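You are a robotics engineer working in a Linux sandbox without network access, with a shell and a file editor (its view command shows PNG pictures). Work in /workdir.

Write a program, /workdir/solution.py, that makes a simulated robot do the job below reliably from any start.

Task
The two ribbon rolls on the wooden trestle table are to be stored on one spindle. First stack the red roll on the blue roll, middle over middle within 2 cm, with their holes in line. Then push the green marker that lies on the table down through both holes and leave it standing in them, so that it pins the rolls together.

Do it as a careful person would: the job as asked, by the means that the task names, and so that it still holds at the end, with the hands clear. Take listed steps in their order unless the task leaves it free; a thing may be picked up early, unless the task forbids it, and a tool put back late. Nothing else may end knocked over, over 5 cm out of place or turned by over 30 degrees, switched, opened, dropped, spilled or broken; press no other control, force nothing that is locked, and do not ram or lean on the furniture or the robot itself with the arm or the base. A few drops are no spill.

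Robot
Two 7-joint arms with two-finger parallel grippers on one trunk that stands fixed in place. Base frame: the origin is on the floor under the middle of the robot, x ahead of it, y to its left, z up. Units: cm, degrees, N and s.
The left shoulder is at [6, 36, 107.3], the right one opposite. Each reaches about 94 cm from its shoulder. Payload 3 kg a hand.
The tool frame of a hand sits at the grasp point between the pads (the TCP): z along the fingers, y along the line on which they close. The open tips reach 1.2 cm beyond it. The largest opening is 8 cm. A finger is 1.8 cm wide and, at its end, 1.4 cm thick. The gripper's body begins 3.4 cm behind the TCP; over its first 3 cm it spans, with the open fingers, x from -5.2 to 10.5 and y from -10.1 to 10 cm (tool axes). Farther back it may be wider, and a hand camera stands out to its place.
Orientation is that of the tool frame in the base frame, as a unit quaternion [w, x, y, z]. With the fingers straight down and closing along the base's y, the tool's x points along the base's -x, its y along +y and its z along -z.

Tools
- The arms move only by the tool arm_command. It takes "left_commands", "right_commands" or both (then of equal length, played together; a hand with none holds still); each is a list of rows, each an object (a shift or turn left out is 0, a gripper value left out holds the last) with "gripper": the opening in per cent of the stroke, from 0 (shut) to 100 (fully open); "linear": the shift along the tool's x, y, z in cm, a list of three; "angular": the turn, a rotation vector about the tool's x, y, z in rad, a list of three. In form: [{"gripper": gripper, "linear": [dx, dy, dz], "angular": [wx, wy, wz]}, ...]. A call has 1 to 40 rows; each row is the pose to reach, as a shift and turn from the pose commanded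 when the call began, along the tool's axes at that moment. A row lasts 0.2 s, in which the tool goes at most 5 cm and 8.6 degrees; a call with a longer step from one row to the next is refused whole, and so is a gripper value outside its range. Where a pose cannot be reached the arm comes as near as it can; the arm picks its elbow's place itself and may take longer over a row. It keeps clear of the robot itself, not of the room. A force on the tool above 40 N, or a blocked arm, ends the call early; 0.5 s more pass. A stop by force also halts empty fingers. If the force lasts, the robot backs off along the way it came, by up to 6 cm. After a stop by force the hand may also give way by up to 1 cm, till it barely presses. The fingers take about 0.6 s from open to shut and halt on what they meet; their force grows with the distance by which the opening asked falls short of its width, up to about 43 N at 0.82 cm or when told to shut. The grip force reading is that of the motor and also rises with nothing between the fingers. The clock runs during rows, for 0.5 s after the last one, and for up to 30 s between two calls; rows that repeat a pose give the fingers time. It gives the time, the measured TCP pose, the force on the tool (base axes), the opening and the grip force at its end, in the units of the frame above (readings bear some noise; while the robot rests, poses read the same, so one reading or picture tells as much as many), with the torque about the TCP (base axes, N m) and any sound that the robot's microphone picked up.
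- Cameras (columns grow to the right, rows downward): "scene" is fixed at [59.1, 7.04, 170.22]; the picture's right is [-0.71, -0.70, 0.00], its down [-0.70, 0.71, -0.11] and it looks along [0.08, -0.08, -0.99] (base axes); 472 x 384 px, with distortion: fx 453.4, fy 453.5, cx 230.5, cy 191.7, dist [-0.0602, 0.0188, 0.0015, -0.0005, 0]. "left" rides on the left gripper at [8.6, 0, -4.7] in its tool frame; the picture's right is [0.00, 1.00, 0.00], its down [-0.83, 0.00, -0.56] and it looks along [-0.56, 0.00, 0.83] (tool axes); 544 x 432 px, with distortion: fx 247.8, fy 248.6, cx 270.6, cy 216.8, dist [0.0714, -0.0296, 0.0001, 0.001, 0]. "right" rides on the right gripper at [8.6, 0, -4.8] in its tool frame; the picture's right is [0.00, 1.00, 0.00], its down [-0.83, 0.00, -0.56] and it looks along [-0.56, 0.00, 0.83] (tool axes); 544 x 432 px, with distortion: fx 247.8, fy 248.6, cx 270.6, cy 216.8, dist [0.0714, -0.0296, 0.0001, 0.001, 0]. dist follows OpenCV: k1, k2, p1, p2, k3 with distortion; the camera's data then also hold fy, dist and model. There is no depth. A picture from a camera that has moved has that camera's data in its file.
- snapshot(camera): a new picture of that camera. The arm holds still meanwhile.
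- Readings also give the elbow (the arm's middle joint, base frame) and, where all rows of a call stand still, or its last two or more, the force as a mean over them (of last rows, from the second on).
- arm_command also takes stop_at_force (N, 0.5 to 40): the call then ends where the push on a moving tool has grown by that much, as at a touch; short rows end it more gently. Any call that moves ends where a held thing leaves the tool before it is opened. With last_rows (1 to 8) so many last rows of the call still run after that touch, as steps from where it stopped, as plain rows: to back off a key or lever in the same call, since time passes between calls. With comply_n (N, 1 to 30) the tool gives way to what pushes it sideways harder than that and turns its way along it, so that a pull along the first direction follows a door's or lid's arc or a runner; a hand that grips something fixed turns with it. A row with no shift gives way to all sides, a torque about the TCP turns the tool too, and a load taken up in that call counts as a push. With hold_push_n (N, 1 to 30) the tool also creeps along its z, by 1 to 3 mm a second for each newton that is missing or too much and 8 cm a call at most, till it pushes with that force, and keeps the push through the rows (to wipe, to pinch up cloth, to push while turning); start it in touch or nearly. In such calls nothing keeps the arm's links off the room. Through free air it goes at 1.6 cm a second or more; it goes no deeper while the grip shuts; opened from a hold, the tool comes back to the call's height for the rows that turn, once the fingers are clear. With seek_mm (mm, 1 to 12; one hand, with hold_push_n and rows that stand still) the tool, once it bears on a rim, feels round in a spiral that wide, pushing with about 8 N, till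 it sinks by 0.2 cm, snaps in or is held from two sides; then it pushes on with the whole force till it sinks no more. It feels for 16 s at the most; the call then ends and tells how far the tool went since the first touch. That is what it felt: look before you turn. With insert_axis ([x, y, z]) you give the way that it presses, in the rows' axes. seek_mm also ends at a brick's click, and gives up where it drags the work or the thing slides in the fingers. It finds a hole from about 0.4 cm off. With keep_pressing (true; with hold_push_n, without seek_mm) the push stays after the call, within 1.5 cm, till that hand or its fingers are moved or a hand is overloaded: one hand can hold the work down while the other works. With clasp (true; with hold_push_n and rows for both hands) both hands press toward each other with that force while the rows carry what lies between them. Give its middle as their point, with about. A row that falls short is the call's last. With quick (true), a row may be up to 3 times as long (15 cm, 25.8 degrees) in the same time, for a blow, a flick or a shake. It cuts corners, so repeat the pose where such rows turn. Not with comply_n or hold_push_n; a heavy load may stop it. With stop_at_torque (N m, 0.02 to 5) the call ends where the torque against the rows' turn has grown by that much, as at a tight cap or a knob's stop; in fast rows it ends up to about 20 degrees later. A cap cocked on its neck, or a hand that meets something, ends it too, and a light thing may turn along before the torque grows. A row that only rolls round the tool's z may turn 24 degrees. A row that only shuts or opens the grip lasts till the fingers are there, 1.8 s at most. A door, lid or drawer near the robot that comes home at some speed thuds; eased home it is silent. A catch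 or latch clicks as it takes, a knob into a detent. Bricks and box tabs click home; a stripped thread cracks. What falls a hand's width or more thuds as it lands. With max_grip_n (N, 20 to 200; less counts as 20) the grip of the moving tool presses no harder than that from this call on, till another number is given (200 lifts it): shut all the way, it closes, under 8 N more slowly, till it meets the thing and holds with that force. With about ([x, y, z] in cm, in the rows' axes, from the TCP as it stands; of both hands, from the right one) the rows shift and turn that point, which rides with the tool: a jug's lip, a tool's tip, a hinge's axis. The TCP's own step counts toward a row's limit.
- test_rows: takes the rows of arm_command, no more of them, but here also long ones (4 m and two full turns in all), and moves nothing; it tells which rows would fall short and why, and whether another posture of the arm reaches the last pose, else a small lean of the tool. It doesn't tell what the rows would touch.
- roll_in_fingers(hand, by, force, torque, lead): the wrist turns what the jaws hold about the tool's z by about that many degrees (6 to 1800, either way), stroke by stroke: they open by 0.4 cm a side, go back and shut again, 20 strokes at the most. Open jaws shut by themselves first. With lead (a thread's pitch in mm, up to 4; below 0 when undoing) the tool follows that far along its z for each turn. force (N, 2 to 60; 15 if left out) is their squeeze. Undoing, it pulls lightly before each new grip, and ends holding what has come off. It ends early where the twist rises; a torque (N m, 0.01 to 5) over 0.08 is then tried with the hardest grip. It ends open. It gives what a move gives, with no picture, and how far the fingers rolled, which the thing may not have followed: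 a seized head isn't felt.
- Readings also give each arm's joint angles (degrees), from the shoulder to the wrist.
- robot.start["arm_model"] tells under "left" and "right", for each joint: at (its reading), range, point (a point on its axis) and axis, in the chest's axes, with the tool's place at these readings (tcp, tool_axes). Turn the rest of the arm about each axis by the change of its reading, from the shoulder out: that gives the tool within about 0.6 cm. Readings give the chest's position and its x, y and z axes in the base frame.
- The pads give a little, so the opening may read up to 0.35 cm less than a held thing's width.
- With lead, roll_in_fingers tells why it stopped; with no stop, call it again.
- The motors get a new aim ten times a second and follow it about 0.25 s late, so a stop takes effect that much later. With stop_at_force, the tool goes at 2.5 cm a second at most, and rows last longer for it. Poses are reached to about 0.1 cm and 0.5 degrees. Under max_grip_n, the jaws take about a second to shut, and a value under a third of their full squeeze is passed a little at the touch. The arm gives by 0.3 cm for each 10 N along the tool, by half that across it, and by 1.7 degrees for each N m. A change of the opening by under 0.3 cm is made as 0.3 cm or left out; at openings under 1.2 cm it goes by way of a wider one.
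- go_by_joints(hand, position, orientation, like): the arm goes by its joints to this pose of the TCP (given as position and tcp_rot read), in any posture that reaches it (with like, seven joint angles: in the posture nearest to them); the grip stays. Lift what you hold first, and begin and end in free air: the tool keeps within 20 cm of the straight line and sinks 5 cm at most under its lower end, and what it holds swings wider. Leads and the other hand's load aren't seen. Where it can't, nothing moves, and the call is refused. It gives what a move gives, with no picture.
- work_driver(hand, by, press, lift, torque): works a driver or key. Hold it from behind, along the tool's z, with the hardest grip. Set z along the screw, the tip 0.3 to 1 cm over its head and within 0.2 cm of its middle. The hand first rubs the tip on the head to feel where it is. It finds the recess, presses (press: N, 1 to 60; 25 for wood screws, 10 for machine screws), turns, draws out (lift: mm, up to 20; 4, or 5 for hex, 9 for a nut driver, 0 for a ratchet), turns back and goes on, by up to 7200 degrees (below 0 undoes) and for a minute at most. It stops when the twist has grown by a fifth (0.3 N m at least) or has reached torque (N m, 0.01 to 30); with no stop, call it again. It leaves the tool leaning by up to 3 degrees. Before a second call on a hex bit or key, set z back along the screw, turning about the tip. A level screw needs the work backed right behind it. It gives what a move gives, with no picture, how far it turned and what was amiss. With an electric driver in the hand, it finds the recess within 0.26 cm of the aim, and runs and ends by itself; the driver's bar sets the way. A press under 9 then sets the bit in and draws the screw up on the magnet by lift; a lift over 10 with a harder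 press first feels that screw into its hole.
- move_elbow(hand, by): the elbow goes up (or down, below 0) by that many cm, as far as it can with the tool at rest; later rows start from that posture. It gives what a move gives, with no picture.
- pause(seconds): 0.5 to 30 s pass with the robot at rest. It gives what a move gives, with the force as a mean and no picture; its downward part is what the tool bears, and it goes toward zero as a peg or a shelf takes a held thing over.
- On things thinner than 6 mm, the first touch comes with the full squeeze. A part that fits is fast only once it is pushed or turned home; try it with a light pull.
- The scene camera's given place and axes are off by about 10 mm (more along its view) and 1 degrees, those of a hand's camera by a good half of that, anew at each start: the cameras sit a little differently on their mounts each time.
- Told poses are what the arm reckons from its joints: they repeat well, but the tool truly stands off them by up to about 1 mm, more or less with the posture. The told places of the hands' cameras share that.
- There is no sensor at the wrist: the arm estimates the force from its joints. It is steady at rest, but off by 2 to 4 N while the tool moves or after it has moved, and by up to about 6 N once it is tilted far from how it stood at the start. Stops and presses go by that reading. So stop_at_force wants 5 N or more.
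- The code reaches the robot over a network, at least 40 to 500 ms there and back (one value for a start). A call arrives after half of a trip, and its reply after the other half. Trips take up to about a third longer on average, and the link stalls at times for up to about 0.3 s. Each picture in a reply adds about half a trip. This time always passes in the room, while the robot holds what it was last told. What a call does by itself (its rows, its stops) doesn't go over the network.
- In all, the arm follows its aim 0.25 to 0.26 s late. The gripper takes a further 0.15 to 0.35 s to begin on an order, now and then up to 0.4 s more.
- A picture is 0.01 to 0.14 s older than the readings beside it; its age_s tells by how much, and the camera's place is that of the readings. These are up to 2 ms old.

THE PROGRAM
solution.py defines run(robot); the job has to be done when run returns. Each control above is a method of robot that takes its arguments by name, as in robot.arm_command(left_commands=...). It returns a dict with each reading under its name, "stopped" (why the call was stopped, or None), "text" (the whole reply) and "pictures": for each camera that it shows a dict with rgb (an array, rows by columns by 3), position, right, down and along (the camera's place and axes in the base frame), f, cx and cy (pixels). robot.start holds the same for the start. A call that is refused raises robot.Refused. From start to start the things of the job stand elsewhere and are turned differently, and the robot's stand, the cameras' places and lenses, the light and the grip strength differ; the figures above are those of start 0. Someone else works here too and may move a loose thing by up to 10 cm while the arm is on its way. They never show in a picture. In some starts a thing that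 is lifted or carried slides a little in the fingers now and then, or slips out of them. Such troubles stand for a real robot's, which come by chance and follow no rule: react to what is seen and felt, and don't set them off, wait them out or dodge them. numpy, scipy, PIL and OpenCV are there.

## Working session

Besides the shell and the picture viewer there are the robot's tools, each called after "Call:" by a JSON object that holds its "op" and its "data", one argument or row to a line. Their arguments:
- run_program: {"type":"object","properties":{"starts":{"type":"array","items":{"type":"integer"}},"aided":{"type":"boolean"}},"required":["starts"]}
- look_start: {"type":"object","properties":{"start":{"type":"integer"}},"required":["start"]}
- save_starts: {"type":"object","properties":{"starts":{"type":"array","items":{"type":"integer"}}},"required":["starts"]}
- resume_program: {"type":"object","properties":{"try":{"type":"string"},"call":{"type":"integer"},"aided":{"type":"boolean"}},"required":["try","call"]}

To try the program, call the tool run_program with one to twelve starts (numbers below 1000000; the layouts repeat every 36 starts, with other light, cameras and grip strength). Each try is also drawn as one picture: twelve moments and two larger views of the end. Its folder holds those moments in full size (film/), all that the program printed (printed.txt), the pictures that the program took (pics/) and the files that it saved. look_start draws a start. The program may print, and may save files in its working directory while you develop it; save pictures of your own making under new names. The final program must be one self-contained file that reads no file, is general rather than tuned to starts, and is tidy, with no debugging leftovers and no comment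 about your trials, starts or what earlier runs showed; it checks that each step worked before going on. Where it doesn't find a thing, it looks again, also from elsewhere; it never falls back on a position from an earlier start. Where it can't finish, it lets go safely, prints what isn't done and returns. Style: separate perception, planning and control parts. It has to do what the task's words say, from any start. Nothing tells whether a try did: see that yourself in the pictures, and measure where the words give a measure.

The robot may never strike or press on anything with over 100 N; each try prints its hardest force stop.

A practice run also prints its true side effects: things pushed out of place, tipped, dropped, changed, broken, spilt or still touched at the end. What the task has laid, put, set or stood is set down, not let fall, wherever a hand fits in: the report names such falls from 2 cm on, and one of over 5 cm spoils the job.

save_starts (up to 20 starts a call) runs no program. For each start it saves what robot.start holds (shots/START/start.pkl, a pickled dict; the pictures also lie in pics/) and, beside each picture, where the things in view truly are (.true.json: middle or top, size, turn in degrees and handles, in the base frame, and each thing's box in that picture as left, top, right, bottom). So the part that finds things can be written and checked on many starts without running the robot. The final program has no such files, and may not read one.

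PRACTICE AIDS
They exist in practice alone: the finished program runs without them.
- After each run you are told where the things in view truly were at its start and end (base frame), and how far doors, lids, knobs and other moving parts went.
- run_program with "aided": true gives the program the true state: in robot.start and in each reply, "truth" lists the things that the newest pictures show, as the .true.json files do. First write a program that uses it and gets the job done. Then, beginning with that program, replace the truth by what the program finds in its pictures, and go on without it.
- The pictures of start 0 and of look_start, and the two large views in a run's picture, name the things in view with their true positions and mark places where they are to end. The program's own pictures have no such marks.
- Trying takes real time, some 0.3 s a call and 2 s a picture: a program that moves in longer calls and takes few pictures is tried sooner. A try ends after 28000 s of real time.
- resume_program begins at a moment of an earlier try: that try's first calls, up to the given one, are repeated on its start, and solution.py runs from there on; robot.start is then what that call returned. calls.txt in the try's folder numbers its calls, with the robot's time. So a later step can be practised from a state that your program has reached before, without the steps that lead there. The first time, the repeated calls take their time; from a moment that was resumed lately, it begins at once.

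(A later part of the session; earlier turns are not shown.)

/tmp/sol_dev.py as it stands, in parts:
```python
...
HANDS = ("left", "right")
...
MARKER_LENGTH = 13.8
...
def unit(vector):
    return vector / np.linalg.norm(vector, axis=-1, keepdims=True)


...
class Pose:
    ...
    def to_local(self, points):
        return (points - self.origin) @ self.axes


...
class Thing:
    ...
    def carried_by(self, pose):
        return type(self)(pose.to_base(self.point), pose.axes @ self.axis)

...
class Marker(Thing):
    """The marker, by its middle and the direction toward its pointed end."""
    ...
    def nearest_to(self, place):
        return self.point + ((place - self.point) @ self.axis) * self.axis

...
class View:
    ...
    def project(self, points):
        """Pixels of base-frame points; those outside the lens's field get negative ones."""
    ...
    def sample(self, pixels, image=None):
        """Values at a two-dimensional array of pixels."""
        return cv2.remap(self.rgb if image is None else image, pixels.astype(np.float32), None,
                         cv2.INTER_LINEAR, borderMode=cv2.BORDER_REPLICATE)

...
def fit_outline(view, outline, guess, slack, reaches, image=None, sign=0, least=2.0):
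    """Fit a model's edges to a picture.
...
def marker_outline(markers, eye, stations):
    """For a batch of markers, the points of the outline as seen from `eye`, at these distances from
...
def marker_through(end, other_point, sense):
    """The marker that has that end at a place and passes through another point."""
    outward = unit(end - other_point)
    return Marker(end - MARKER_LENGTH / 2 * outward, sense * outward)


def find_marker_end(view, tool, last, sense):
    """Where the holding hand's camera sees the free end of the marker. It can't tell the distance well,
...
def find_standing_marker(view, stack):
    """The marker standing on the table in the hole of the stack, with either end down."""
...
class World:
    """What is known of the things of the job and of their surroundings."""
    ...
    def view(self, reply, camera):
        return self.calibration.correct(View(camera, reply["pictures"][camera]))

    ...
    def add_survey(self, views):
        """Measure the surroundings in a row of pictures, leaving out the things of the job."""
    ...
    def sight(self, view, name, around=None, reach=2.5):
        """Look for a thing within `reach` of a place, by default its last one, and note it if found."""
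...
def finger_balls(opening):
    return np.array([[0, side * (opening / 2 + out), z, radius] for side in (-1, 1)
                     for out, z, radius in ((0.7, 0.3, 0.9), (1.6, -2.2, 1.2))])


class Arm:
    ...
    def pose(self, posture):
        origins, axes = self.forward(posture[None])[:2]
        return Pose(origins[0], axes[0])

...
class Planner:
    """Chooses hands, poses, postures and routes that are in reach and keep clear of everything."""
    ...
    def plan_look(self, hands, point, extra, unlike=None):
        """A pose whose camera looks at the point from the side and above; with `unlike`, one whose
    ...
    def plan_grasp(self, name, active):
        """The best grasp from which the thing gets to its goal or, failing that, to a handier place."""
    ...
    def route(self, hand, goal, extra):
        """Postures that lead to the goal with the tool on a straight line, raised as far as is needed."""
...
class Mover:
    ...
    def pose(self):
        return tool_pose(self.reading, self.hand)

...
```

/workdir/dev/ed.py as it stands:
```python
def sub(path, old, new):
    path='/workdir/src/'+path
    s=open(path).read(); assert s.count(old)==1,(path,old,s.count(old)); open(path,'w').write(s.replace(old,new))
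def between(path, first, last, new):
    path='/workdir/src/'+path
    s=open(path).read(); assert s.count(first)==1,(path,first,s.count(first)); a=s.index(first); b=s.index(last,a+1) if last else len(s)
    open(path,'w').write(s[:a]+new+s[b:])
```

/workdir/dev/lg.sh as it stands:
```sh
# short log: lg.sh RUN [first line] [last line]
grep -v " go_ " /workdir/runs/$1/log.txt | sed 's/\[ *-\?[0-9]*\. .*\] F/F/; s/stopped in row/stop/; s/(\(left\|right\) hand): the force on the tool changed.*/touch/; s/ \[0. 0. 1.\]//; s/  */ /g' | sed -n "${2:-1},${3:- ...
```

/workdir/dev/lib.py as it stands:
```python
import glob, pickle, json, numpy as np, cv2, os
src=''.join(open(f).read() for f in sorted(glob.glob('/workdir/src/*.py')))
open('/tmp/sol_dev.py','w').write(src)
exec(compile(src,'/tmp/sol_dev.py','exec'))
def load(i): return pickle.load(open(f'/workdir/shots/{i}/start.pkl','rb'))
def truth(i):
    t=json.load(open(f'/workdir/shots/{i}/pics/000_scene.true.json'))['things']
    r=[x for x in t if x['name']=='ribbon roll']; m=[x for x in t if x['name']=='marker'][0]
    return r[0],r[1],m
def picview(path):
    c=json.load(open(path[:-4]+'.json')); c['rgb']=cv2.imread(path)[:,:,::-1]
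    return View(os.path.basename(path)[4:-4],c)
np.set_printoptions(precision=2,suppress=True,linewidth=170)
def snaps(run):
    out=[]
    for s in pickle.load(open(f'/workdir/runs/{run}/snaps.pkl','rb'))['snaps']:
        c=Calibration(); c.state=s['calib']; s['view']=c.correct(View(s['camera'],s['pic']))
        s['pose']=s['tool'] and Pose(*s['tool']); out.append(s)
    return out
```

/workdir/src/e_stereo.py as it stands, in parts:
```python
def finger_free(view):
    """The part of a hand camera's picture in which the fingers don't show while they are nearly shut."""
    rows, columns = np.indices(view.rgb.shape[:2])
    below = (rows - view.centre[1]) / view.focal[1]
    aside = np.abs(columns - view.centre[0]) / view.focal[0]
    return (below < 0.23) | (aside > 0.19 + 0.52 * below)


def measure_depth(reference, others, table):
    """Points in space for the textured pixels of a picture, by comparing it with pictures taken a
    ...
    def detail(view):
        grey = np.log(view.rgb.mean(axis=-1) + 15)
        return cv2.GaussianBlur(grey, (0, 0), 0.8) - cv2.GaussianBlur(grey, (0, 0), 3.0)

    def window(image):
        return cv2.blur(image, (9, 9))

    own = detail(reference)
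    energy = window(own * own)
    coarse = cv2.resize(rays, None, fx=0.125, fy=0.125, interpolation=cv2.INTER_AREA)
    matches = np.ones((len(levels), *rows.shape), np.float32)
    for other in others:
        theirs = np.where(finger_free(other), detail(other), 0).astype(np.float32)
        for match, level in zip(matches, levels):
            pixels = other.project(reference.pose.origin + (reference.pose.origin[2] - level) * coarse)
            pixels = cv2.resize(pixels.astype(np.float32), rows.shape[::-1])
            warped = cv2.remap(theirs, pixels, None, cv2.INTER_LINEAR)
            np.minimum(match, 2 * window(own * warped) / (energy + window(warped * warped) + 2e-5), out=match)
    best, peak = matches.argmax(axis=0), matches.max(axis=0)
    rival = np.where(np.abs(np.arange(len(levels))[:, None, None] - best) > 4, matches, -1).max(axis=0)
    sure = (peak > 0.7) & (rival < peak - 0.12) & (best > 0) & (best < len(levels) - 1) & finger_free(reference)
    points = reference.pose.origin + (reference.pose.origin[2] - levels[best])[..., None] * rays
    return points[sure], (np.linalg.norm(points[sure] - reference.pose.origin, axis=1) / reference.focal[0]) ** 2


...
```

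View /workdir/dev/t.png

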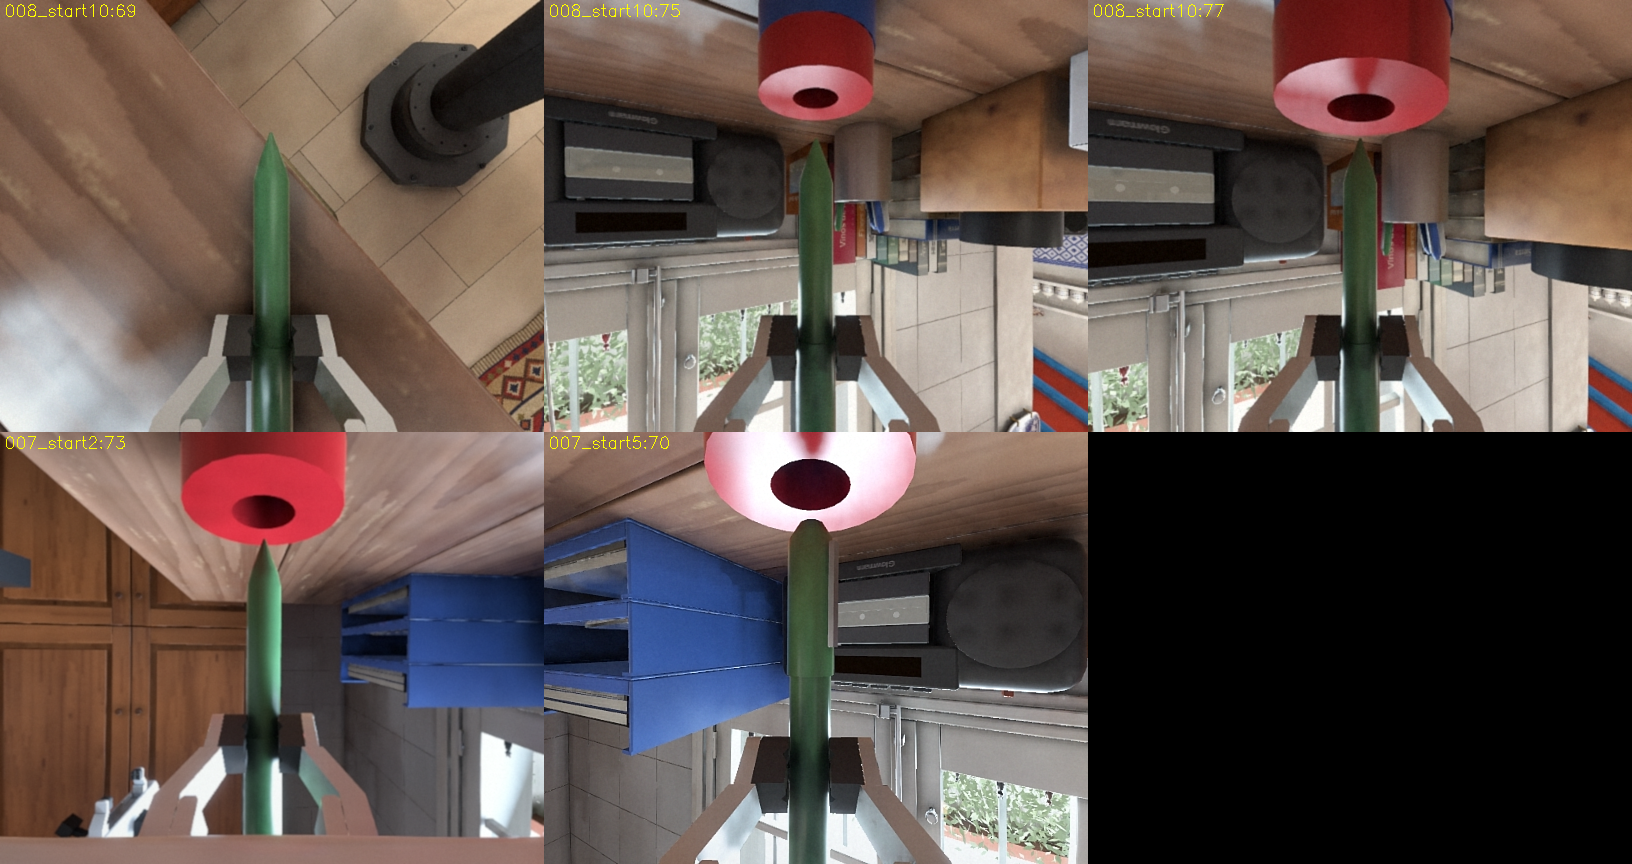

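```bash
cd /workdir; awk '/plan_grasp marker/{f=1} f' runs/008_start17/log.txt | grep -v "search ->\|find_standing\|sight .* red\|sight .* blue" | sed 's/\[ *-\?[0-9]*\. .*\] F/F/; s/stopped in row/stop/; s/(\(left\|right\) hand): the force on the tool changed.*/touch/; s/ \[0. 0. 1.\]//; s/  */ /g; s/(\[79.6.*-31.0, 0), //' | cut -c1-150 | sed -n '48,150p'
```

```text
84 go_ r 123.2 [72.64, -15.36, 90.85] F [0.8, -1.9, -1.3] w 7.96 
85 go_ r 124.9 [71.57, -17.48, 89.21] F [1.4, -1.2, -0.8] w 7.96 
86 go_ r 126.6 [70.46, -19.64, 87.61] F [1.1, -1.0, -0.9] w 7.96 
87 arm r 128.2 [70.46, -19.62, 87.61] F [1.3, -1.0, -1.0] w 4.55 
88 snap right [([72.1, -18.9, 76.7], 110.0, 0)]
 sight right marker -> Marker([ 71.98 -18.93 76.69] [ 0.94 0.34 -0. ]) 
89 arm r 129.9 [70.49, -19.38, 80.78] F [1.2, -2.0, 0.6] w 4.55 
90 snap right [([72.3, -24.4, 76.7], 110.0, 0)]
 sight right marker -> None 
 sight right marker -> None 
 !! fetch the marker is not where it was
91 arm r 131.6 [70.48, -19.4, 84.99] F [0.8, -1.7, -1.5] w 4.55 
92 arm r 133.3 [70.48, -19.4, 84.95] F [0.6, -1.7, -1.6] w 7.96 
93 snap right [([72.3, -24.4, 76.7], 110.0, 0)]
 sight right marker 30 -> Marker([ 72.12 -24.48 76.69] [ 0.94 0.35 -0. ]) 
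 search marker -> None 
 plan_grasp marker right -> Option(right [ 70.61 -25.03 77.58] z[ 0.51 0.19 -0.84] q[ -9. 30. 16. 124. -14. -5. -183.] c0.2) 
94 go_ r 134.9 [70.62, -24.98, 87.54] F [2.5, -1.4, -0.2] w 7.96 
95 arm r 136.5 [70.63, -25.02, 87.6] F [3.5, -1.5, -0.8] w 4.55 
96 snap right [([72.3, -24.4, 76.7], 110.0, 0)]
 sight right marker -> Marker([ 72.19 -24.38 76.69] [ 0.94 0.34 -0. ]) 
97 arm r 138.2 [70.62, -24.95, 80.78] F [3.6, -1.3, -0.3] w 4.55 
98 snap right [([72.3, -24.4, 76.7], 110.0, 0)]
 sight right marker -> Marker([ 72.21 -24.36 76.69] [0.94 0.33 0. ]) 
99 arm r 142.5 [70.69, -24.84, 77.52] F [1.4, -1.7, -0.4] w 4.55 stop 18 touch
 lower -> -0.06 
100 arm r 143.5 [70.72, -24.87, 77.61] F [1.6, -1.7, -1.0] w 4.55 
101 arm r 145.5 [70.72, -24.86, 77.61] F [1.5, -1.7, -1.0] w 1.52 
102 arm r 146.2 [70.72, -24.86, 77.61] F [1.5, -1.6, -0.9] w 1.52 
103 snap right [([72.3, -24.3, 76.7], 110.0, 0)]
 find_marker_end Marker([ 72.2 -24.34 76.69] [ 0.94 0.33 -0. ]) 1 -> [ 78.84 -21.97 76.69] 0.00 
104 arm r 147.8 [70.71, -24.89, 81.8] F [0.6, -2.5, -0.8] w 1.52 
 fetch marker -> None 
105 go_ r 150.2 [73.72, -19.16, 87.48] F [2.3, -1.3, 0.4] w 0.0 stopped (right hand): the held thing left the tool; the commanded pose is n
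 !! pin the marker slipped out of the fingers
106 arm r 152.2 [73.7, -19.16, 87.38] F [2.4, -1.7, 0.3] w 7.99 
107 snap right [([75.1, -16.4, 76.7], 46.0, 0)]
 sight right marker 30 -> Marker([ 74.9 -16.25 76.71] [ 0.72 -0.69 -0. ]) 
 search marker -> None 
 plan_grasp marker right -> Option(right [ 72.16 -13.62 77.6 ] z[ 0.5 -0.22 -0.84] q[ 39. 36. -21. 108. -37. 19. -99.] c0.4) 
108 go_ r 154.8 [72.99, -16.45, 87.51] F [1.1, -1.8, -0.7] w 7.99 
109 go_ r 156.3 [72.16, -13.63, 87.57] F [1.5, -1.5, -0.6] w 7.99 
110 arm r 158.7 [72.15, -13.62, 87.56] F [1.5, -1.5, -0.6] w 4.62 
111 snap right [([75.1, -16.4, 76.7], 46.0, 0)]
 sight right marker -> Marker([ 75.07 -16.41 76.71] [ 0.72 -0.69 -0. ]) 
112 arm r 160.4 [72.33, -13.76, 80.84] F [1.6, -0.5, -0.3] w 4.62 
113 snap right [([75.1, -16.4, 76.7], 46.0, 0)]
 sight right marker -> Marker([ 75.01 -16.37 76.71] [ 0.72 -0.69 -0. ]) 
114 arm r 164.8 [72.27, -13.81, 77.52] F [0.7, -1.7, 0.0] w 4.62 stop 18 touch
 lower -> -0.08 
115 arm r 165.8 [72.3, -13.79, 77.61] F [0.8, -2.0, -0.1] w 4.62 
116 arm r 167.8 [72.25, -13.78, 77.72] F [1.3, -1.8, 2.1] w 1.52 
117 arm r 168.5 [72.24, -13.78, 77.72] F [1.0, -2.0, 2.1] w 1.52 
118 snap right [([76.2, -15.4, 76.7], 67.0, 2)]
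 find_marker_end Marker([ 75.72 -15.31 76.71] [ 0.91 -0.4 0. ]) 1 -> [ 82.62 -18.13 76.72] 0.00 
119 arm r 170.0 [72.22, -13.78, 81.83] F [0.6, -1.1, -0.7] w 0.7 stop 4 (right hand): the held thing left the tool; the commanded 
 !! fetch the marker slipped out of the fingers
120 arm r 171.2 [72.22, -13.75, 85.0] F [1.6, -1.1, -0.8] w 0.0 
121 arm r 173.0 [72.22, -13.75, 85.01] F [1.6, -1.1, -0.6] w 7.99 
122 snap right [([75.2, -16.5, 76.7], -115.0, 120)]
 sight right marker 30 -> Marker([ 75.15 -16.41 76.72] [ 0.89 -0.45 -0. ]) 
 search marker -> None 
 plan_grasp marker right -> Option(right [ 71.75 -14.71 77.61] z[ 0.49 -0.24 -0.84] q[ 38. 35. -20. 109. -40. 21. -95.] c0.4) 
123 go_ r 174.5 [71.78, -14.71, 87.53] F [0.8, -1.1, -0.1] w 7.99 
124 arm r 176.7 [71.79, -14.7, 87.57] F [1.0, -0.9, 0.3] w 4.59 
125 snap right [([75.2, -16.5, 76.7], -115.0, 120)]
 sight right marker -> Marker([ 75.19 -16.41 76.72] [ 0.89 -0.45 -0. ]) 
126 arm r 178.4 [71.75, -14.71, 80.84] F [0.0, -0.2, 0.2] w 4.59 
127 snap right [([75.2, -16.5, 76.7], -115.0, 120)]
 sight right marker -> Marker([ 75.16 -16.38 76.72] [ 0.89 -0.45 0. ]) 
128 arm r 182.9 [71.77, -14.69, 77.52] F [0.8, -1.8, -0.2] w 4.59 stop 18 touch
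 lower -> -0.09 
129 arm r 183.8 [71.76, -14.71, 77.62] F [1.1, -1.9, -0.6] w 4.59 
130 arm r 185.8 [71.76, -14.71, 77.61] F [1.0, -1.9, -0.7] w 1.52 
131 arm r 186.5 [71.76, -14.71, 77.61] F [1.0, -1.9, -0.7] w 1.52 
132 snap right [([75.3, -16.4, 76.7], -116.0, 120)]
 find_marker_end Marker([ 75.15 -16.4 76.72] [ 0.89 -0.45 0. ]) 1 -> [ 81.54 -19.53 76.72] 0.00 
133 arm r 188.1 [71.72, -14.69, 81.83] F [1.7, -0.7, -0.5] w 0.0 stop 4 (right hand): the held thing left the tool; the commanded 
 !! fetch the marker slipped out of the fingers
134 arm r 189.3 [71.72, -14.69, 84.94] F [0.1, -1.7, -0.5] w 0.0 
135 arm r 191.2 [71.72, -14.68, 84.96] F [0.3, -2.2, -0.5] w 7.99 
136 snap right [([75.4, -15.5, 76.7], 66.0, 60)]
 sight right marker 30 -> Marker([ 75.25 -15.54 76.72] [ 0.92 -0.4 -0. ]) 
 search marker -> None 
 plan_grasp marker right -> Option(right [ 71.76 -14.03 77.61] z[ 0.5 -0.22 -0.84] q[ 35. 34. -17. 108. -43. 20. -96.] c0.4) 
137 go_ r 193.0 [71.8, -14.09, 87.55] F [1.6, -1.2, 0.4] w 7.99 
138 arm r 195.9 [71.81, -14.05, 87.57] F [1.2, -1.3, 0.1] w 4.51 
139 snap right [([75.4, -15.5, 76.7], 66.0, 60)]
 sight right marker -> Marker([ 75.27 -15.59 76.72] [ 0.92 -0.4 -0. ]) 
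140 arm r 197.8 [71.72, -14.03, 80.85] F [1.7, 0.0, -0.3] w 4.51 
141 snap right [([75.4, -15.5, 76.7], 66.0, 60)]
 sight right marker -> Marker([ 75.27 -15.54 76.72] [ 0.92 -0.4 -0. ]) 
142 arm r 202.2 [71.82, -14.0, 77.5] F [0.0, -1.6, 0.5] w 4.51 stop 18 touch
 lower -> -0.11 
143 arm r 203.1 [71.8, -14.03, 77.62] F [0.4, -2.1, 0.1] w 4.51 
144 arm r 205.9 [71.8, -14.03, 77.62] F [0.4, -2.1, 0.3] w 1.52 
145 arm r 206.7 [71.8, -14.03, 77.62] F [0.5, -2.1, 0.3] w 1.52 
146 snap right [([75.4, -15.6, 76.7], 66.0, 60)]
 find_marker_end Marker([ 75.27 -15.52 76.72] [ 0.92 -0.39 -0. ]) 1 -> [ 81.75 -18.41 76.72] 0.00 
147 arm r 208.2 [71.8, -14.09, 81.75] F [0.9, -2.0, -1.4] w 1.52 
 fetch marker -> None 
148 go_ r 210.0 [73.4, -13.86, 86.21] F [1.8, -0.5, -2.3] w 1.44 
149 go_ r 211.9 [75.03, -13.64, 90.73] F [2.1, -0.2, -0.7] w 1.44 
```

```bash
cd /workdir; grep -n -B4 -A4 "no clear way" runs/008_start15/log.txt | cut -c1-190 | head -40; cd dev; python3 rs.py 008_start4 008_start6 008_start7 008_start10 008_start11 008_start13 008_start14 008_start15 008_start16 008_start17 008_start18; cat > t_mem.py <<'E'
from lib import *
import sys,resource,time
S=snaps('008_start10')[:9]; w=World(); w.calibration.state=S[-1]['calib']
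print(resource.getrusage(0).ru_maxrss/1024); t=time.time()
w.add_survey([s['view'] for s in S]); print(resource.getrusage(0).ru_maxrss/1024,time.time()-t)
E
python3 t_mem.py
```

```text
183-75 arm r 127.1 [52.21, 16.25, 111.92] [  35.   10.   13.  116.   -8.   12. -174.] F [0.0, 0.6, 0.3] w 8.0 
184-    survey -> None [8.4s]
185-    fetch marker -> None [9.3s]
186-    plan_grasp marker right -> Option(right [59.8  -1.61 77.54] z[ 0.13 -0.53 -0.84] q[ 45.  38.  -6.  93. -28.  67. -49.] c0.5) 
187:   !! calibrate there is no clear way to the next pose
188:   !! fetch there is no clear way to the next pose
189-    plan_grasp marker right -> Option(right [59.8  -1.61 77.54] z[ 0.13 -0.53 -0.84] q[ 45.  38.  -6.  93. -28.  67. -49.] c0.5) 
190:   !! calibrate there is no clear way to the next pose
191:   !! fetch there is no clear way to the next pose
192-    plan_grasp marker right -> Option(right [59.8  -1.61 77.54] z[ 0.13 -0.53 -0.84] q[ 45.  38.  -6.  93. -28.  67. -49.] c0.5) 
193-76 go_ r 131.6 [58.3, 8.04, 100.86] [   6.   21.   31.  121.  -33.    2. -176.] F [0.0, 1.7, -0.6] w 8.0 
194-77 go_ r 133.3 [64.22, -0.2, 89.82] [ -18.   48.   43.  115.  -54.   -9. -180.] F [0.1, -0.4, -2.0] w 8.0 
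195-78 snap right [([72.2, 13.5, 79.6], 45.0, 0), ([72.3, 13.5, 77.2], -35.0, 0), ([60.2, -3.0, 76.7], 13.0, 0)]
008_start4 tilt [90] side looks 0 surveys 2 lays 0 lowerNone 1
008_start6 tilt [90] side looks 2 surveys 2 lays 1 lowerNone 1 #125 marker drift [0.14 0.01 0.22] tilt 90
008_start7 tilt [90] side looks 0 surveys 2 lays 0 lowerNone 1 #45 red drift [ 0.28 -0.05  0.31] tilt 1 #115 marker drift [-0.25 -0.06  0.02] tilt 90
008_start10 tilt [90, 19] side looks 30 surveys 1 lays 0 lowerNone 15 #75 marker drift [-0.19 -0.08  0.24] tilt 93
008_start11 tilt [90, 19] side looks 0 surveys 1 lays 0 lowerNone 1
008_start13 tilt [90, 19] side looks 0 surveys 1 lays 0 lowerNone 2 #45 red drift [0.36 0.01 0.08] tilt 0
008_start14 tilt [90, 19] side looks 1 surveys 1 lays 0 lowerNone 2 #68 marker drift [-0.27 -0.08  0.42] tilt 96
008_start15 tilt [90] side looks 0 surveys 2 lays 0 lowerNone 1 #42 red drift [ 0.19 -0.04  0.05] tilt 0
008_start16 tilt [90, 19] side looks 0 surveys 1 lays 0 lowerNone 1
008_start17 tilt [90] side looks 1 surveys 2 lays 0 lowerNone 1 #44 red drift [0.04 0.17 0.04] tilt 0 #46 red drift [-0.01 -0.14 -0.11] tilt 0
008_start18 tilt [90, 19] side looks 0 surveys 1 lays 0 lowerNone 1
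262.046875
692.17578125 5.267712354660034
```

```bash
cd /workdir/dev; cat > /tmp/e1.py <<'E'
import sys; sys.path.insert(0,'/workdir/dev')
from ed import *
between('e_stereo.py','    matches = np.ones((len(levels)','    points = reference.pose.origin + (reference','''    details = [np.where(finger_free(other), detail(other), np.float32(0)) for other in others]

    def match(other, theirs, level):
        pixels = other.project(reference.pose.origin + (reference.pose.origin[2] - level) * coarse)
        warped = other.sample(cv2.resize(pixels.astype(np.float32), rows.shape[::-1]), theirs)
        return 2 * window(own * warped) / (energy + window(warped * warped) + 2e-5)

    per_cent = np.empty((*rows.shape, len(levels)), np.int8)
    for k, level in enumerate(levels):
        per_cent[..., k] = 100 * np.min([match(*pair, level) for pair in zip(others, details)], axis=0)
    best, peak = per_cent.argmax(axis=-1), per_cent.max(axis=-1)
    np.put_along_axis(per_cent, np.clip(best[..., None] + np.arange(-4, 5), 0, len(levels) - 1), 0, axis=-1)
    sure = (peak >= 70) & (per_cent.max(axis=-1) <= peak - 12) & (best > 0) & (best < len(levels) - 1)
    sure &= finger_free(reference)
''')
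E
python3 /tmp/e1.py; python3 t_mem.py
cat > t_mem.py <<'E'
from lib import *
import sys,resource,time,tracemalloc
S=snaps('008_start10')[:9]; w=World(); w.calibration.state=S[-1]['calib']
st=load(10); P=Planner(st,w); P.postures={h:np.radians(st[h+'_joint angles']) for h in HANDS}
tracemalloc.start()
def T(n,f):
    tracemalloc.reset_peak(); t=time.time(); r=f(); print(n,round(tracemalloc.get_traced_memory()[1]/1e6),'MB',round(time.time()-t,1),'s'); return r
V=[s['view'] for s in S]
T('depth',lambda:measure_depth(V[1],(V[0],V[2]),76))
for n in w.NAMES: T(n,lambda:w.sight(V[4],n,np.array([70,0,76.]),50))
T('survey',lambda:w.add_survey(V))
T('plan',lambda:P.plan_grasp('red','left'))
T('stand',lambda:find_standing_marker(V[4],w.things['red']))
E
python3 t_mem.py
```

```text
261.7265625
353.71484375 5.601396799087524
depth 77 MB 1.0 s
red 41 MB 0.5 s
blue 41 MB 0.2 s
marker 82 MB 0.2 s
survey 181 MB 6.5 sTraceback (most recent call last):
  File "/workdir/dev/t_mem.py", line 12, in <module>
    T('plan',lambda:P.plan_grasp('red','left'))
    ~^^^^^^^^^^^^^^^^^^^^^^^^^^^^^^^^^^^^^^^^^^
  File "/workdir/dev/t_mem.py", line 7, in T
    tracemalloc.reset_peak(); t=time.time(); r=f(); print(n,round(tracemalloc.get_traced_memory()[1]/1e6),'MB',round(time.time()-t,1),'s'); return r
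                                               ~^^
  File "/workdir/dev/t_mem.py", line 12, in <lambda>
    T('plan',lambda:P.plan_grasp('red','left'))
                    ~~~~~~~~~~~~^^^^^^^^^^^^^^
  File "/tmp/sol_dev.py", line 1150, in plan_grasp
    thing = self.world.things[name]
            ~~~~~~~~~~~~~~~~~^^^^^^
KeyError: 'red'
```

```bash
cd /workdir/dev; cat > t_route.py <<'E'
from lib import *
S=snaps('008_start15'); w=World(); w.calibration.state=S[-1]['calib']
s=[s for s in S if s['n']==74][0]
w.things={k:(Marker if k=='marker' else Roll)(*v) for k,v in s['things'].items()}
st=load(15); P=Planner(st,w); P.postures={'left':P.parking['left'],'right':np.radians([35,10,13,116,-8,12,-174.])}
print({h:np.degrees(P.parking[h]) for h in HANDS})
g=P.plan_grasp('marker','right'); o=P.plan_look(('right',),w.things['red'].point,finger_balls(8),g.pose.axes); print(o.pose.origin,np.degrees(o.approach))
G=P.gaps
def gaps(*a):
    r=G(*a); print([(round(x.min(),1),int(x.argmin()),round(x[0],1),round(x[-1],1)) for x in (r[0].min(1),r[1],r[2])],len(r[1])); return r
P.gaps=gaps
print(P.route('right',o.approach,finger_balls(8)))
E
python3 t_route.py
```

```text
{'left': array([ -0.  , -29.99,  -0.  , 140.6 ,   0.  ,  69.39,  -0.01]), 'right': array([  0.  , -29.99,   0.  , 140.6 ,  -0.01,  69.39,  -0.  ])}
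[76.22 -1.73 89.82] [10.61 57.19 10.02 62.94 43.89 66.78 70.6 ]
[(np.float64(12.7), 79, np.float64(34.8), np.float64(12.7)), (np.float64(14.1), 73, np.float64(32.5), np.float64(14.7)), (np.float64(2.9), 3, np.float64(3.3), np.float64(37.0))] 80
[(np.float64(12.7), 111, np.float64(34.8), np.float64(12.7)), (np.float64(14.7), 111, np.float64(32.5), np.float64(14.7)), (np.float64(2.4), 19, np.float64(3.3), np.float64(37.0))] 112
[(np.float64(12.7), 111, np.float64(34.8), np.float64(12.7)), (np.float64(14.7), 111, np.float64(32.5), np.float64(14.7)), (np.float64(2.2), 19, np.float64(3.3), np.float64(37.0))] 112
[(np.float64(12.7), 111, np.float64(34.8), np.float64(12.7)), (np.float64(14.7), 111, np.float64(32.5), np.float64(14.7)), (np.float64(2.3), 8, np.float64(3.3), np.float64(37.0))] 112
[(np.float64(12.7), 111, np.float64(34.8), np.float64(12.7)), (np.float64(14.7), 111, np.float64(32.5), np.float64(14.7)), (np.float64(2.1), 6, np.float64(3.3), np.float64(37.0))] 112
[(np.float64(12.7), 111, np.float64(34.8), np.float64(12.7)), (np.float64(14.7), 111, np.float64(32.5), np.float64(14.7)), (np.float64(1.6), 4, np.float64(3.3), np.float64(37.0))] 112
None
```

```bash
cd /workdir/dev; cat > t_fit2.py <<'E'
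from lib import *
import sys
def fit_end(view,tool,last,sense,end0):
    eye,pinch=view.pose.origin,last.nearest_to(tool.origin); jaw=tool.axes[:,1]
    reach=np.linalg.norm(end0-pinch)
    stretch=np.concatenate([np.linspace(0.15,1.7,14),np.linspace(2.2,reach-1.8,24)])
    normal=np.cross(sense*last.axis,jaw)
    def build(p):
        end=end0+p[0]*sense*last.axis+p[1]*jaw
        return marker_through(end+p[2]*unit(end-eye),pinch+p[3]*jaw+0.33*p[2]*normal,sense)
    def outline(p):
        m=build(p); a,b=marker_outline(Marker(m.point[None],m.axis[None]),eye,sense*(MARKER_LENGTH/2-stretch)); return a[0],b[0]
    p,on=fit_outline(view,outline,np.zeros(4),np.array([1,1,2,0.3]),(4,3,2,1.5))
    return p,on.mean(),build(p)
for d in sorted(glob.glob('/workdir/runs/00[78]*')):
    run=os.path.basename(d)
    if not os.path.exists(d+'/snaps.pkl'): continue
    first=None; k=0
    for s in snaps(run):
        if not(s['load'] and s['load'][0]=='marker'): first=None; continue
        if first is None: first=Marker(*s['load'][1:]); cam=s['camera']; c0=None
        if s['camera']!=cam or k>4: continue
        k+=1
        sense=1 if first.axis[0]>0 else -1; last=first.carried_by(s['pose'])
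        t=min([t for t in s['truth'] if t['name']=='marker'],key=lambda t:np.linalg.norm(t['centre']-s['pose'].origin))
        c=s['pose'].to_local(np.array(t['centre']))-first.point; a=sense*first.axis
        end,far=find_marker_end(s['view'],s['pose'],last,sense)
        if end is None: print(run,s['n'],None); continue
        p,sup,m=fit_end(s['view'],s['pose'],last,sense,end)
        sl=(end-last.end(sense))@last.axis*sense
        print(run[4:],s['n'],'s',sense,f"true along {c@a:5.2f} sink {c@np.cross(a,[0,1,0]):5.2f} tilt {t['tilt']:3d} | coarse {sl:5.2f} {far:5.2f} | fit slide {sl+p[0]:5.2f} far {p[2]:5.2f} sup {sup:.2f}")
E
python3 t_fit2.py
```

```text
start0 62 s 1 true along -0.01 sink -0.02 tilt   0 | coarse  0.14  0.00 | fit slide  0.18 far -0.73 sup 0.83
start0 67 s 1 true along  0.08 sink -0.01 tilt  90 | coarse  0.13  0.11 | fit slide  0.24 far -0.17 sup 0.84
start0 69 s 1 true along -0.01 sink  0.01 tilt  90 | coarse  0.02  0.00 | fit slide  0.08 far  0.10 sup 0.82
start2 65 s 1 true along  0.12 sink  0.00 tilt   3 | coarse  0.30  0.00 | fit slide  0.42 far -1.10 sup 0.80
start2 71 s 1 true along  0.28 sink -0.01 tilt  90 | coarse  0.29  0.00 | fit slide  0.33 far -1.42 sup 0.79
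start2 73 s 1 true along  0.20 sink  0.00 tilt  90 | coarse -0.20 -0.11 | fit slide  0.22 far -1.54 sup 0.92
start24 72 s 1 true along -0.08 sink  0.07 tilt   3 | coarse -0.05  0.00 | fit slide  0.01 far -0.56 sup 0.88
start24 78 s 1 true along -0.11 sink  0.02 tilt  90 | coarse  0.02  0.00 | fit slide  0.08 far -0.67 sup 0.89
start24 81 s 1 true along -0.12 sink  0.01 tilt  90 | coarse -0.15  0.00 | fit slide -0.08 far -0.52 sup 0.89
start26 65 s 1 true along  0.04 sink  0.03 tilt   0 | coarse  0.17  0.00 | fit slide  0.33 far -1.05 sup 0.89
start26 71 s 1 true along  0.06 sink -0.01 tilt  91 | coarse  0.02  0.00 | fit slide  0.16 far -0.28 sup 0.93
start26 73 s 1 true along  0.13 sink -0.01 tilt  91 | coarse -0.02  0.00 | fit slide  0.08 far -0.30 sup 0.96
start3 130 s 1 true along  0.01 sink -0.01 tilt   0 | coarse  0.28  0.00 | fit slide  0.41 far -1.13 sup 0.92
start3 146 s 1 true along -0.04 sink  0.02 tilt 120 | coarse  0.12  0.00 | fit slide  0.27 far -0.98 sup 0.96
start3 152 s 1 true along  0.08 sink  0.05 tilt  89 | coarse  0.03  0.22 | fit slide  0.12 far -0.11 sup 0.93
start3 154 s 1 true along  0.05 sink  0.09 tilt  89 | coarse -0.01  0.00 | fit slide  0.07 far -0.67 sup 0.87
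start32 62 s -1 true along  0.09 sink -0.04 tilt   0 | coarse  0.09 -1.00 | fit slide  0.06 far -1.54 sup 0.86
start32 66 s -1 true along  0.07 sink  0.06 tilt  93 | coarse -0.07  0.00 | fit slide -0.01 far -0.46 sup 0.71
start32 68 s -1 true along  0.01 sink  0.04 tilt  93 | coarse -0.22 -0.11 | fit slide -0.03 far -0.52 sup 0.71
start5 63 s -1 true along  0.04 sink -0.01 tilt   0 | coarse  0.20 -1.00 | fit slide  0.15 far -1.20 sup 0.83
start5 68 s -1 true along  0.23 sink -0.06 tilt  91 | coarse  0.19  0.11 | fit slide  0.09 far  0.30 sup 0.70
start5 70 s -1 true along  0.17 sink -0.08 tilt  91 | coarse -0.45  0.11 | fit slide -0.09 far  0.30 sup 0.72
start8 63 s -1 true along  0.13 sink -0.12 tilt  25 | coarse  0.18 -0.33 | fit slide  0.46 far -0.48 sup 0.80
start8 67 s -1 true along  0.13 sink  0.04 tilt  93 | coarse  0.18  0.78 | fit slide  0.09 far  0.75 sup 0.78
start8 72 s -1 true along  0.19 sink -0.01 tilt  90 | coarse  0.14  0.44 | fit slide  0.04 far  0.27 sup 0.74
start10 69 s 1 true along  0.08 sink -0.01 tilt   0 | coarse  0.12  0.00 | fit slide  0.18 far -1.51 sup 0.99
start10 75 s 1 true along  0.05 sink  0.29 tilt  93 | coarse -0.13  1.00 | fit slide  0.03 far  1.51 sup 0.71
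start10 77 s 1 true along  0.02 sink  0.28 tilt  93 | coarse -0.52  0.00 | fit slide -0.06 far -0.39 sup 0.62
start10 82 s 1 true along  0.09 sink  0.24 tilt  93 | coarse -0.14  1.33 | fit slide  0.01 far  1.38 sup 0.74
start10 84 s 1 true along -0.01 sink  0.33 tilt  93 | coarse -0.37  0.00 | fit slide -0.01 far -0.50 sup 0.70
start11 59 s 1 true along  0.14 sink -0.02 tilt   0 | coarse -0.00  0.00 | fit slide  0.12 far -1.77 sup 0.74
start11 63 s 1 true along  0.20 sink  0.02 tilt  90 | coarse  0.13  0.00 | fit slide  0.21 far -0.54 sup 0.91
start11 65 s 1 true along  0.19 sink  0.04 tilt  90 | coarse  0.12  0.00 | fit slide  0.24 far -0.53 sup 0.97
start13 63 s 1 true along -0.05 sink -0.03 tilt   0 | coarse  0.19  0.00 | fit slide  0.31 far -1.05 sup 0.83
start13 67 s 1 true along  0.07 sink -0.03 tilt  91 | coarse  0.06  0.00 | fit slide  0.19 far -0.76 sup 0.97
start13 69 s 1 true along  0.05 sink -0.03 tilt  91 | coarse -0.02  0.00 | fit slide  0.06 far -0.72 sup 0.99
start14 61 s 1 true along -0.00 sink -0.08 tilt   0 | coarse  0.01  0.00 | fit slide  0.24 far -1.37 sup 0.96
start14 68 s 1 true along  0.00 sink  0.42 tilt  96 | coarse -0.41  0.00 | fit slide -0.25 far  0.12 sup 0.76
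start14 77 s 1 true along -0.02 sink  0.43 tilt  90 | coarse -0.57  0.00 | fit slide -0.36 far -0.04 sup 0.99
start14 79 s 1 true along  0.04 sink  0.42 tilt  90 | coarse -0.41  0.00 | fit slide -0.32 far -0.04 sup 0.99
start15 90 s 1 true along  0.02 sink -0.04 tilt   0 | coarse  0.21 -0.11 | fit slide  0.28 far -1.22 sup 0.84
start15 94 s 1 true along  0.05 sink  0.06 tilt  90 | coarse  0.17  0.00 | fit slide  0.34 far -0.60 sup 0.88
start15 96 s 1 true along  0.02 sink  0.04 tilt  90 | coarse  0.13  0.00 | fit slide  0.30 far -0.50 sup 0.87
start16 65 s 1 true along  0.10 sink -0.04 tilt   0 | coarse  0.16  0.00 | fit slide  0.30 far -0.70 sup 0.89
start16 69 s 1 true along  0.04 sink  0.07 tilt  91 | coarse  0.07  0.00 | fit slide  0.17 far -0.76 sup 0.92
start16 71 s 1 true along  0.10 sink  0.07 tilt  90 | coarse  0.10  0.00 | fit slide  0.16 far  0.33 sup 0.96
start17 103 s 1 true along  0.11 sink -0.01 tilt   0 | coarse  0.15  0.00 | fit slide  0.22 far -0.38 sup 0.88
start17 118 s 1 true along  0.48 sink  0.02 tilt   2 | coarse  0.55  0.00 | fit slide  0.60 far  0.16 sup 0.88
start17 132 s 1 true along  0.14 sink  0.02 tilt 120 | coarse  0.22  0.00 | fit slide  0.31 far -0.51 sup 0.87
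start17 146 s 1 true along  0.15 sink  0.02 tilt  60 | coarse  0.19  0.00 | fit slide  0.33 far -0.52 sup 0.86
start17 151 s 1 true along  0.09 sink  0.15 tilt  90 | coarse -0.02  0.11 | fit slide  0.09 far  0.35 sup 0.72
start18 64 s -1 true along  0.07 sink -0.00 tilt   0 | coarse  0.13 -0.89 | fit slide  0.09 far -1.19 sup 0.89
start18 70 s -1 true along  0.18 sink  0.03 tilt  90 | coarse  0.07 -0.56 | fit slide  0.15 far -0.95 sup 0.82
start18 72 s -1 true along  0.07 sink  0.03 tilt  90 | coarse -0.03 -0.33 | fit slide  0.06 far -1.27 sup 0.78
start4 92 s 1 true along -0.03 sink -0.00 tilt   0 | coarse  0.24  0.00 | fit slide  0.37 far -1.14 sup 0.87
start4 98 s 1 true along  0.05 sink -0.03 tilt  90 | coarse  0.17  0.00 | fit slide  0.28 far -0.08 sup 0.89
start4 100 s 1 true along -0.01 sink -0.06 tilt  90 | coarse  0.09  0.00 | fit slide  0.19 far -0.26 sup 0.89
start6 120 s -1 true along -0.06 sink  0.01 tilt   0 | coarse  0.06 -0.89 | fit slide  0.08 far -1.09 sup 0.86
start6 125 s -1 true along  0.17 sink  0.11 tilt  90 | coarse  0.09 -0.44 | fit slide  0.17 far -0.80 sup 0.70
start6 132 s -1 true along  0.16 sink  0.17 tilt  91 | coarse -0.00 -0.67 | fit slide  0.14 far -0.80 sup 0.79
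start7 95 s -1 true along  0.17 sink -0.08 tilt   0 | coarse  0.23 -1.56 | fit slide  0.22 far -1.67 sup 0.83
start7 109 s -1 true along  0.21 sink -0.07 tilt  60 | coarse  0.20 -1.22 | fit slide  0.28 far -1.29 sup 0.87
start7 115 s -1 true along  0.02 sink  0.08 tilt  90 | coarse  0.26 -0.44 | fit slide  0.25 far -0.85 sup 0.78
start7 117 s -1 true along  0.03 sink  0.08 tilt  90 | coarse  0.10 -0.44 | fit slide  0.19 far -0.87 sup 0.82
```

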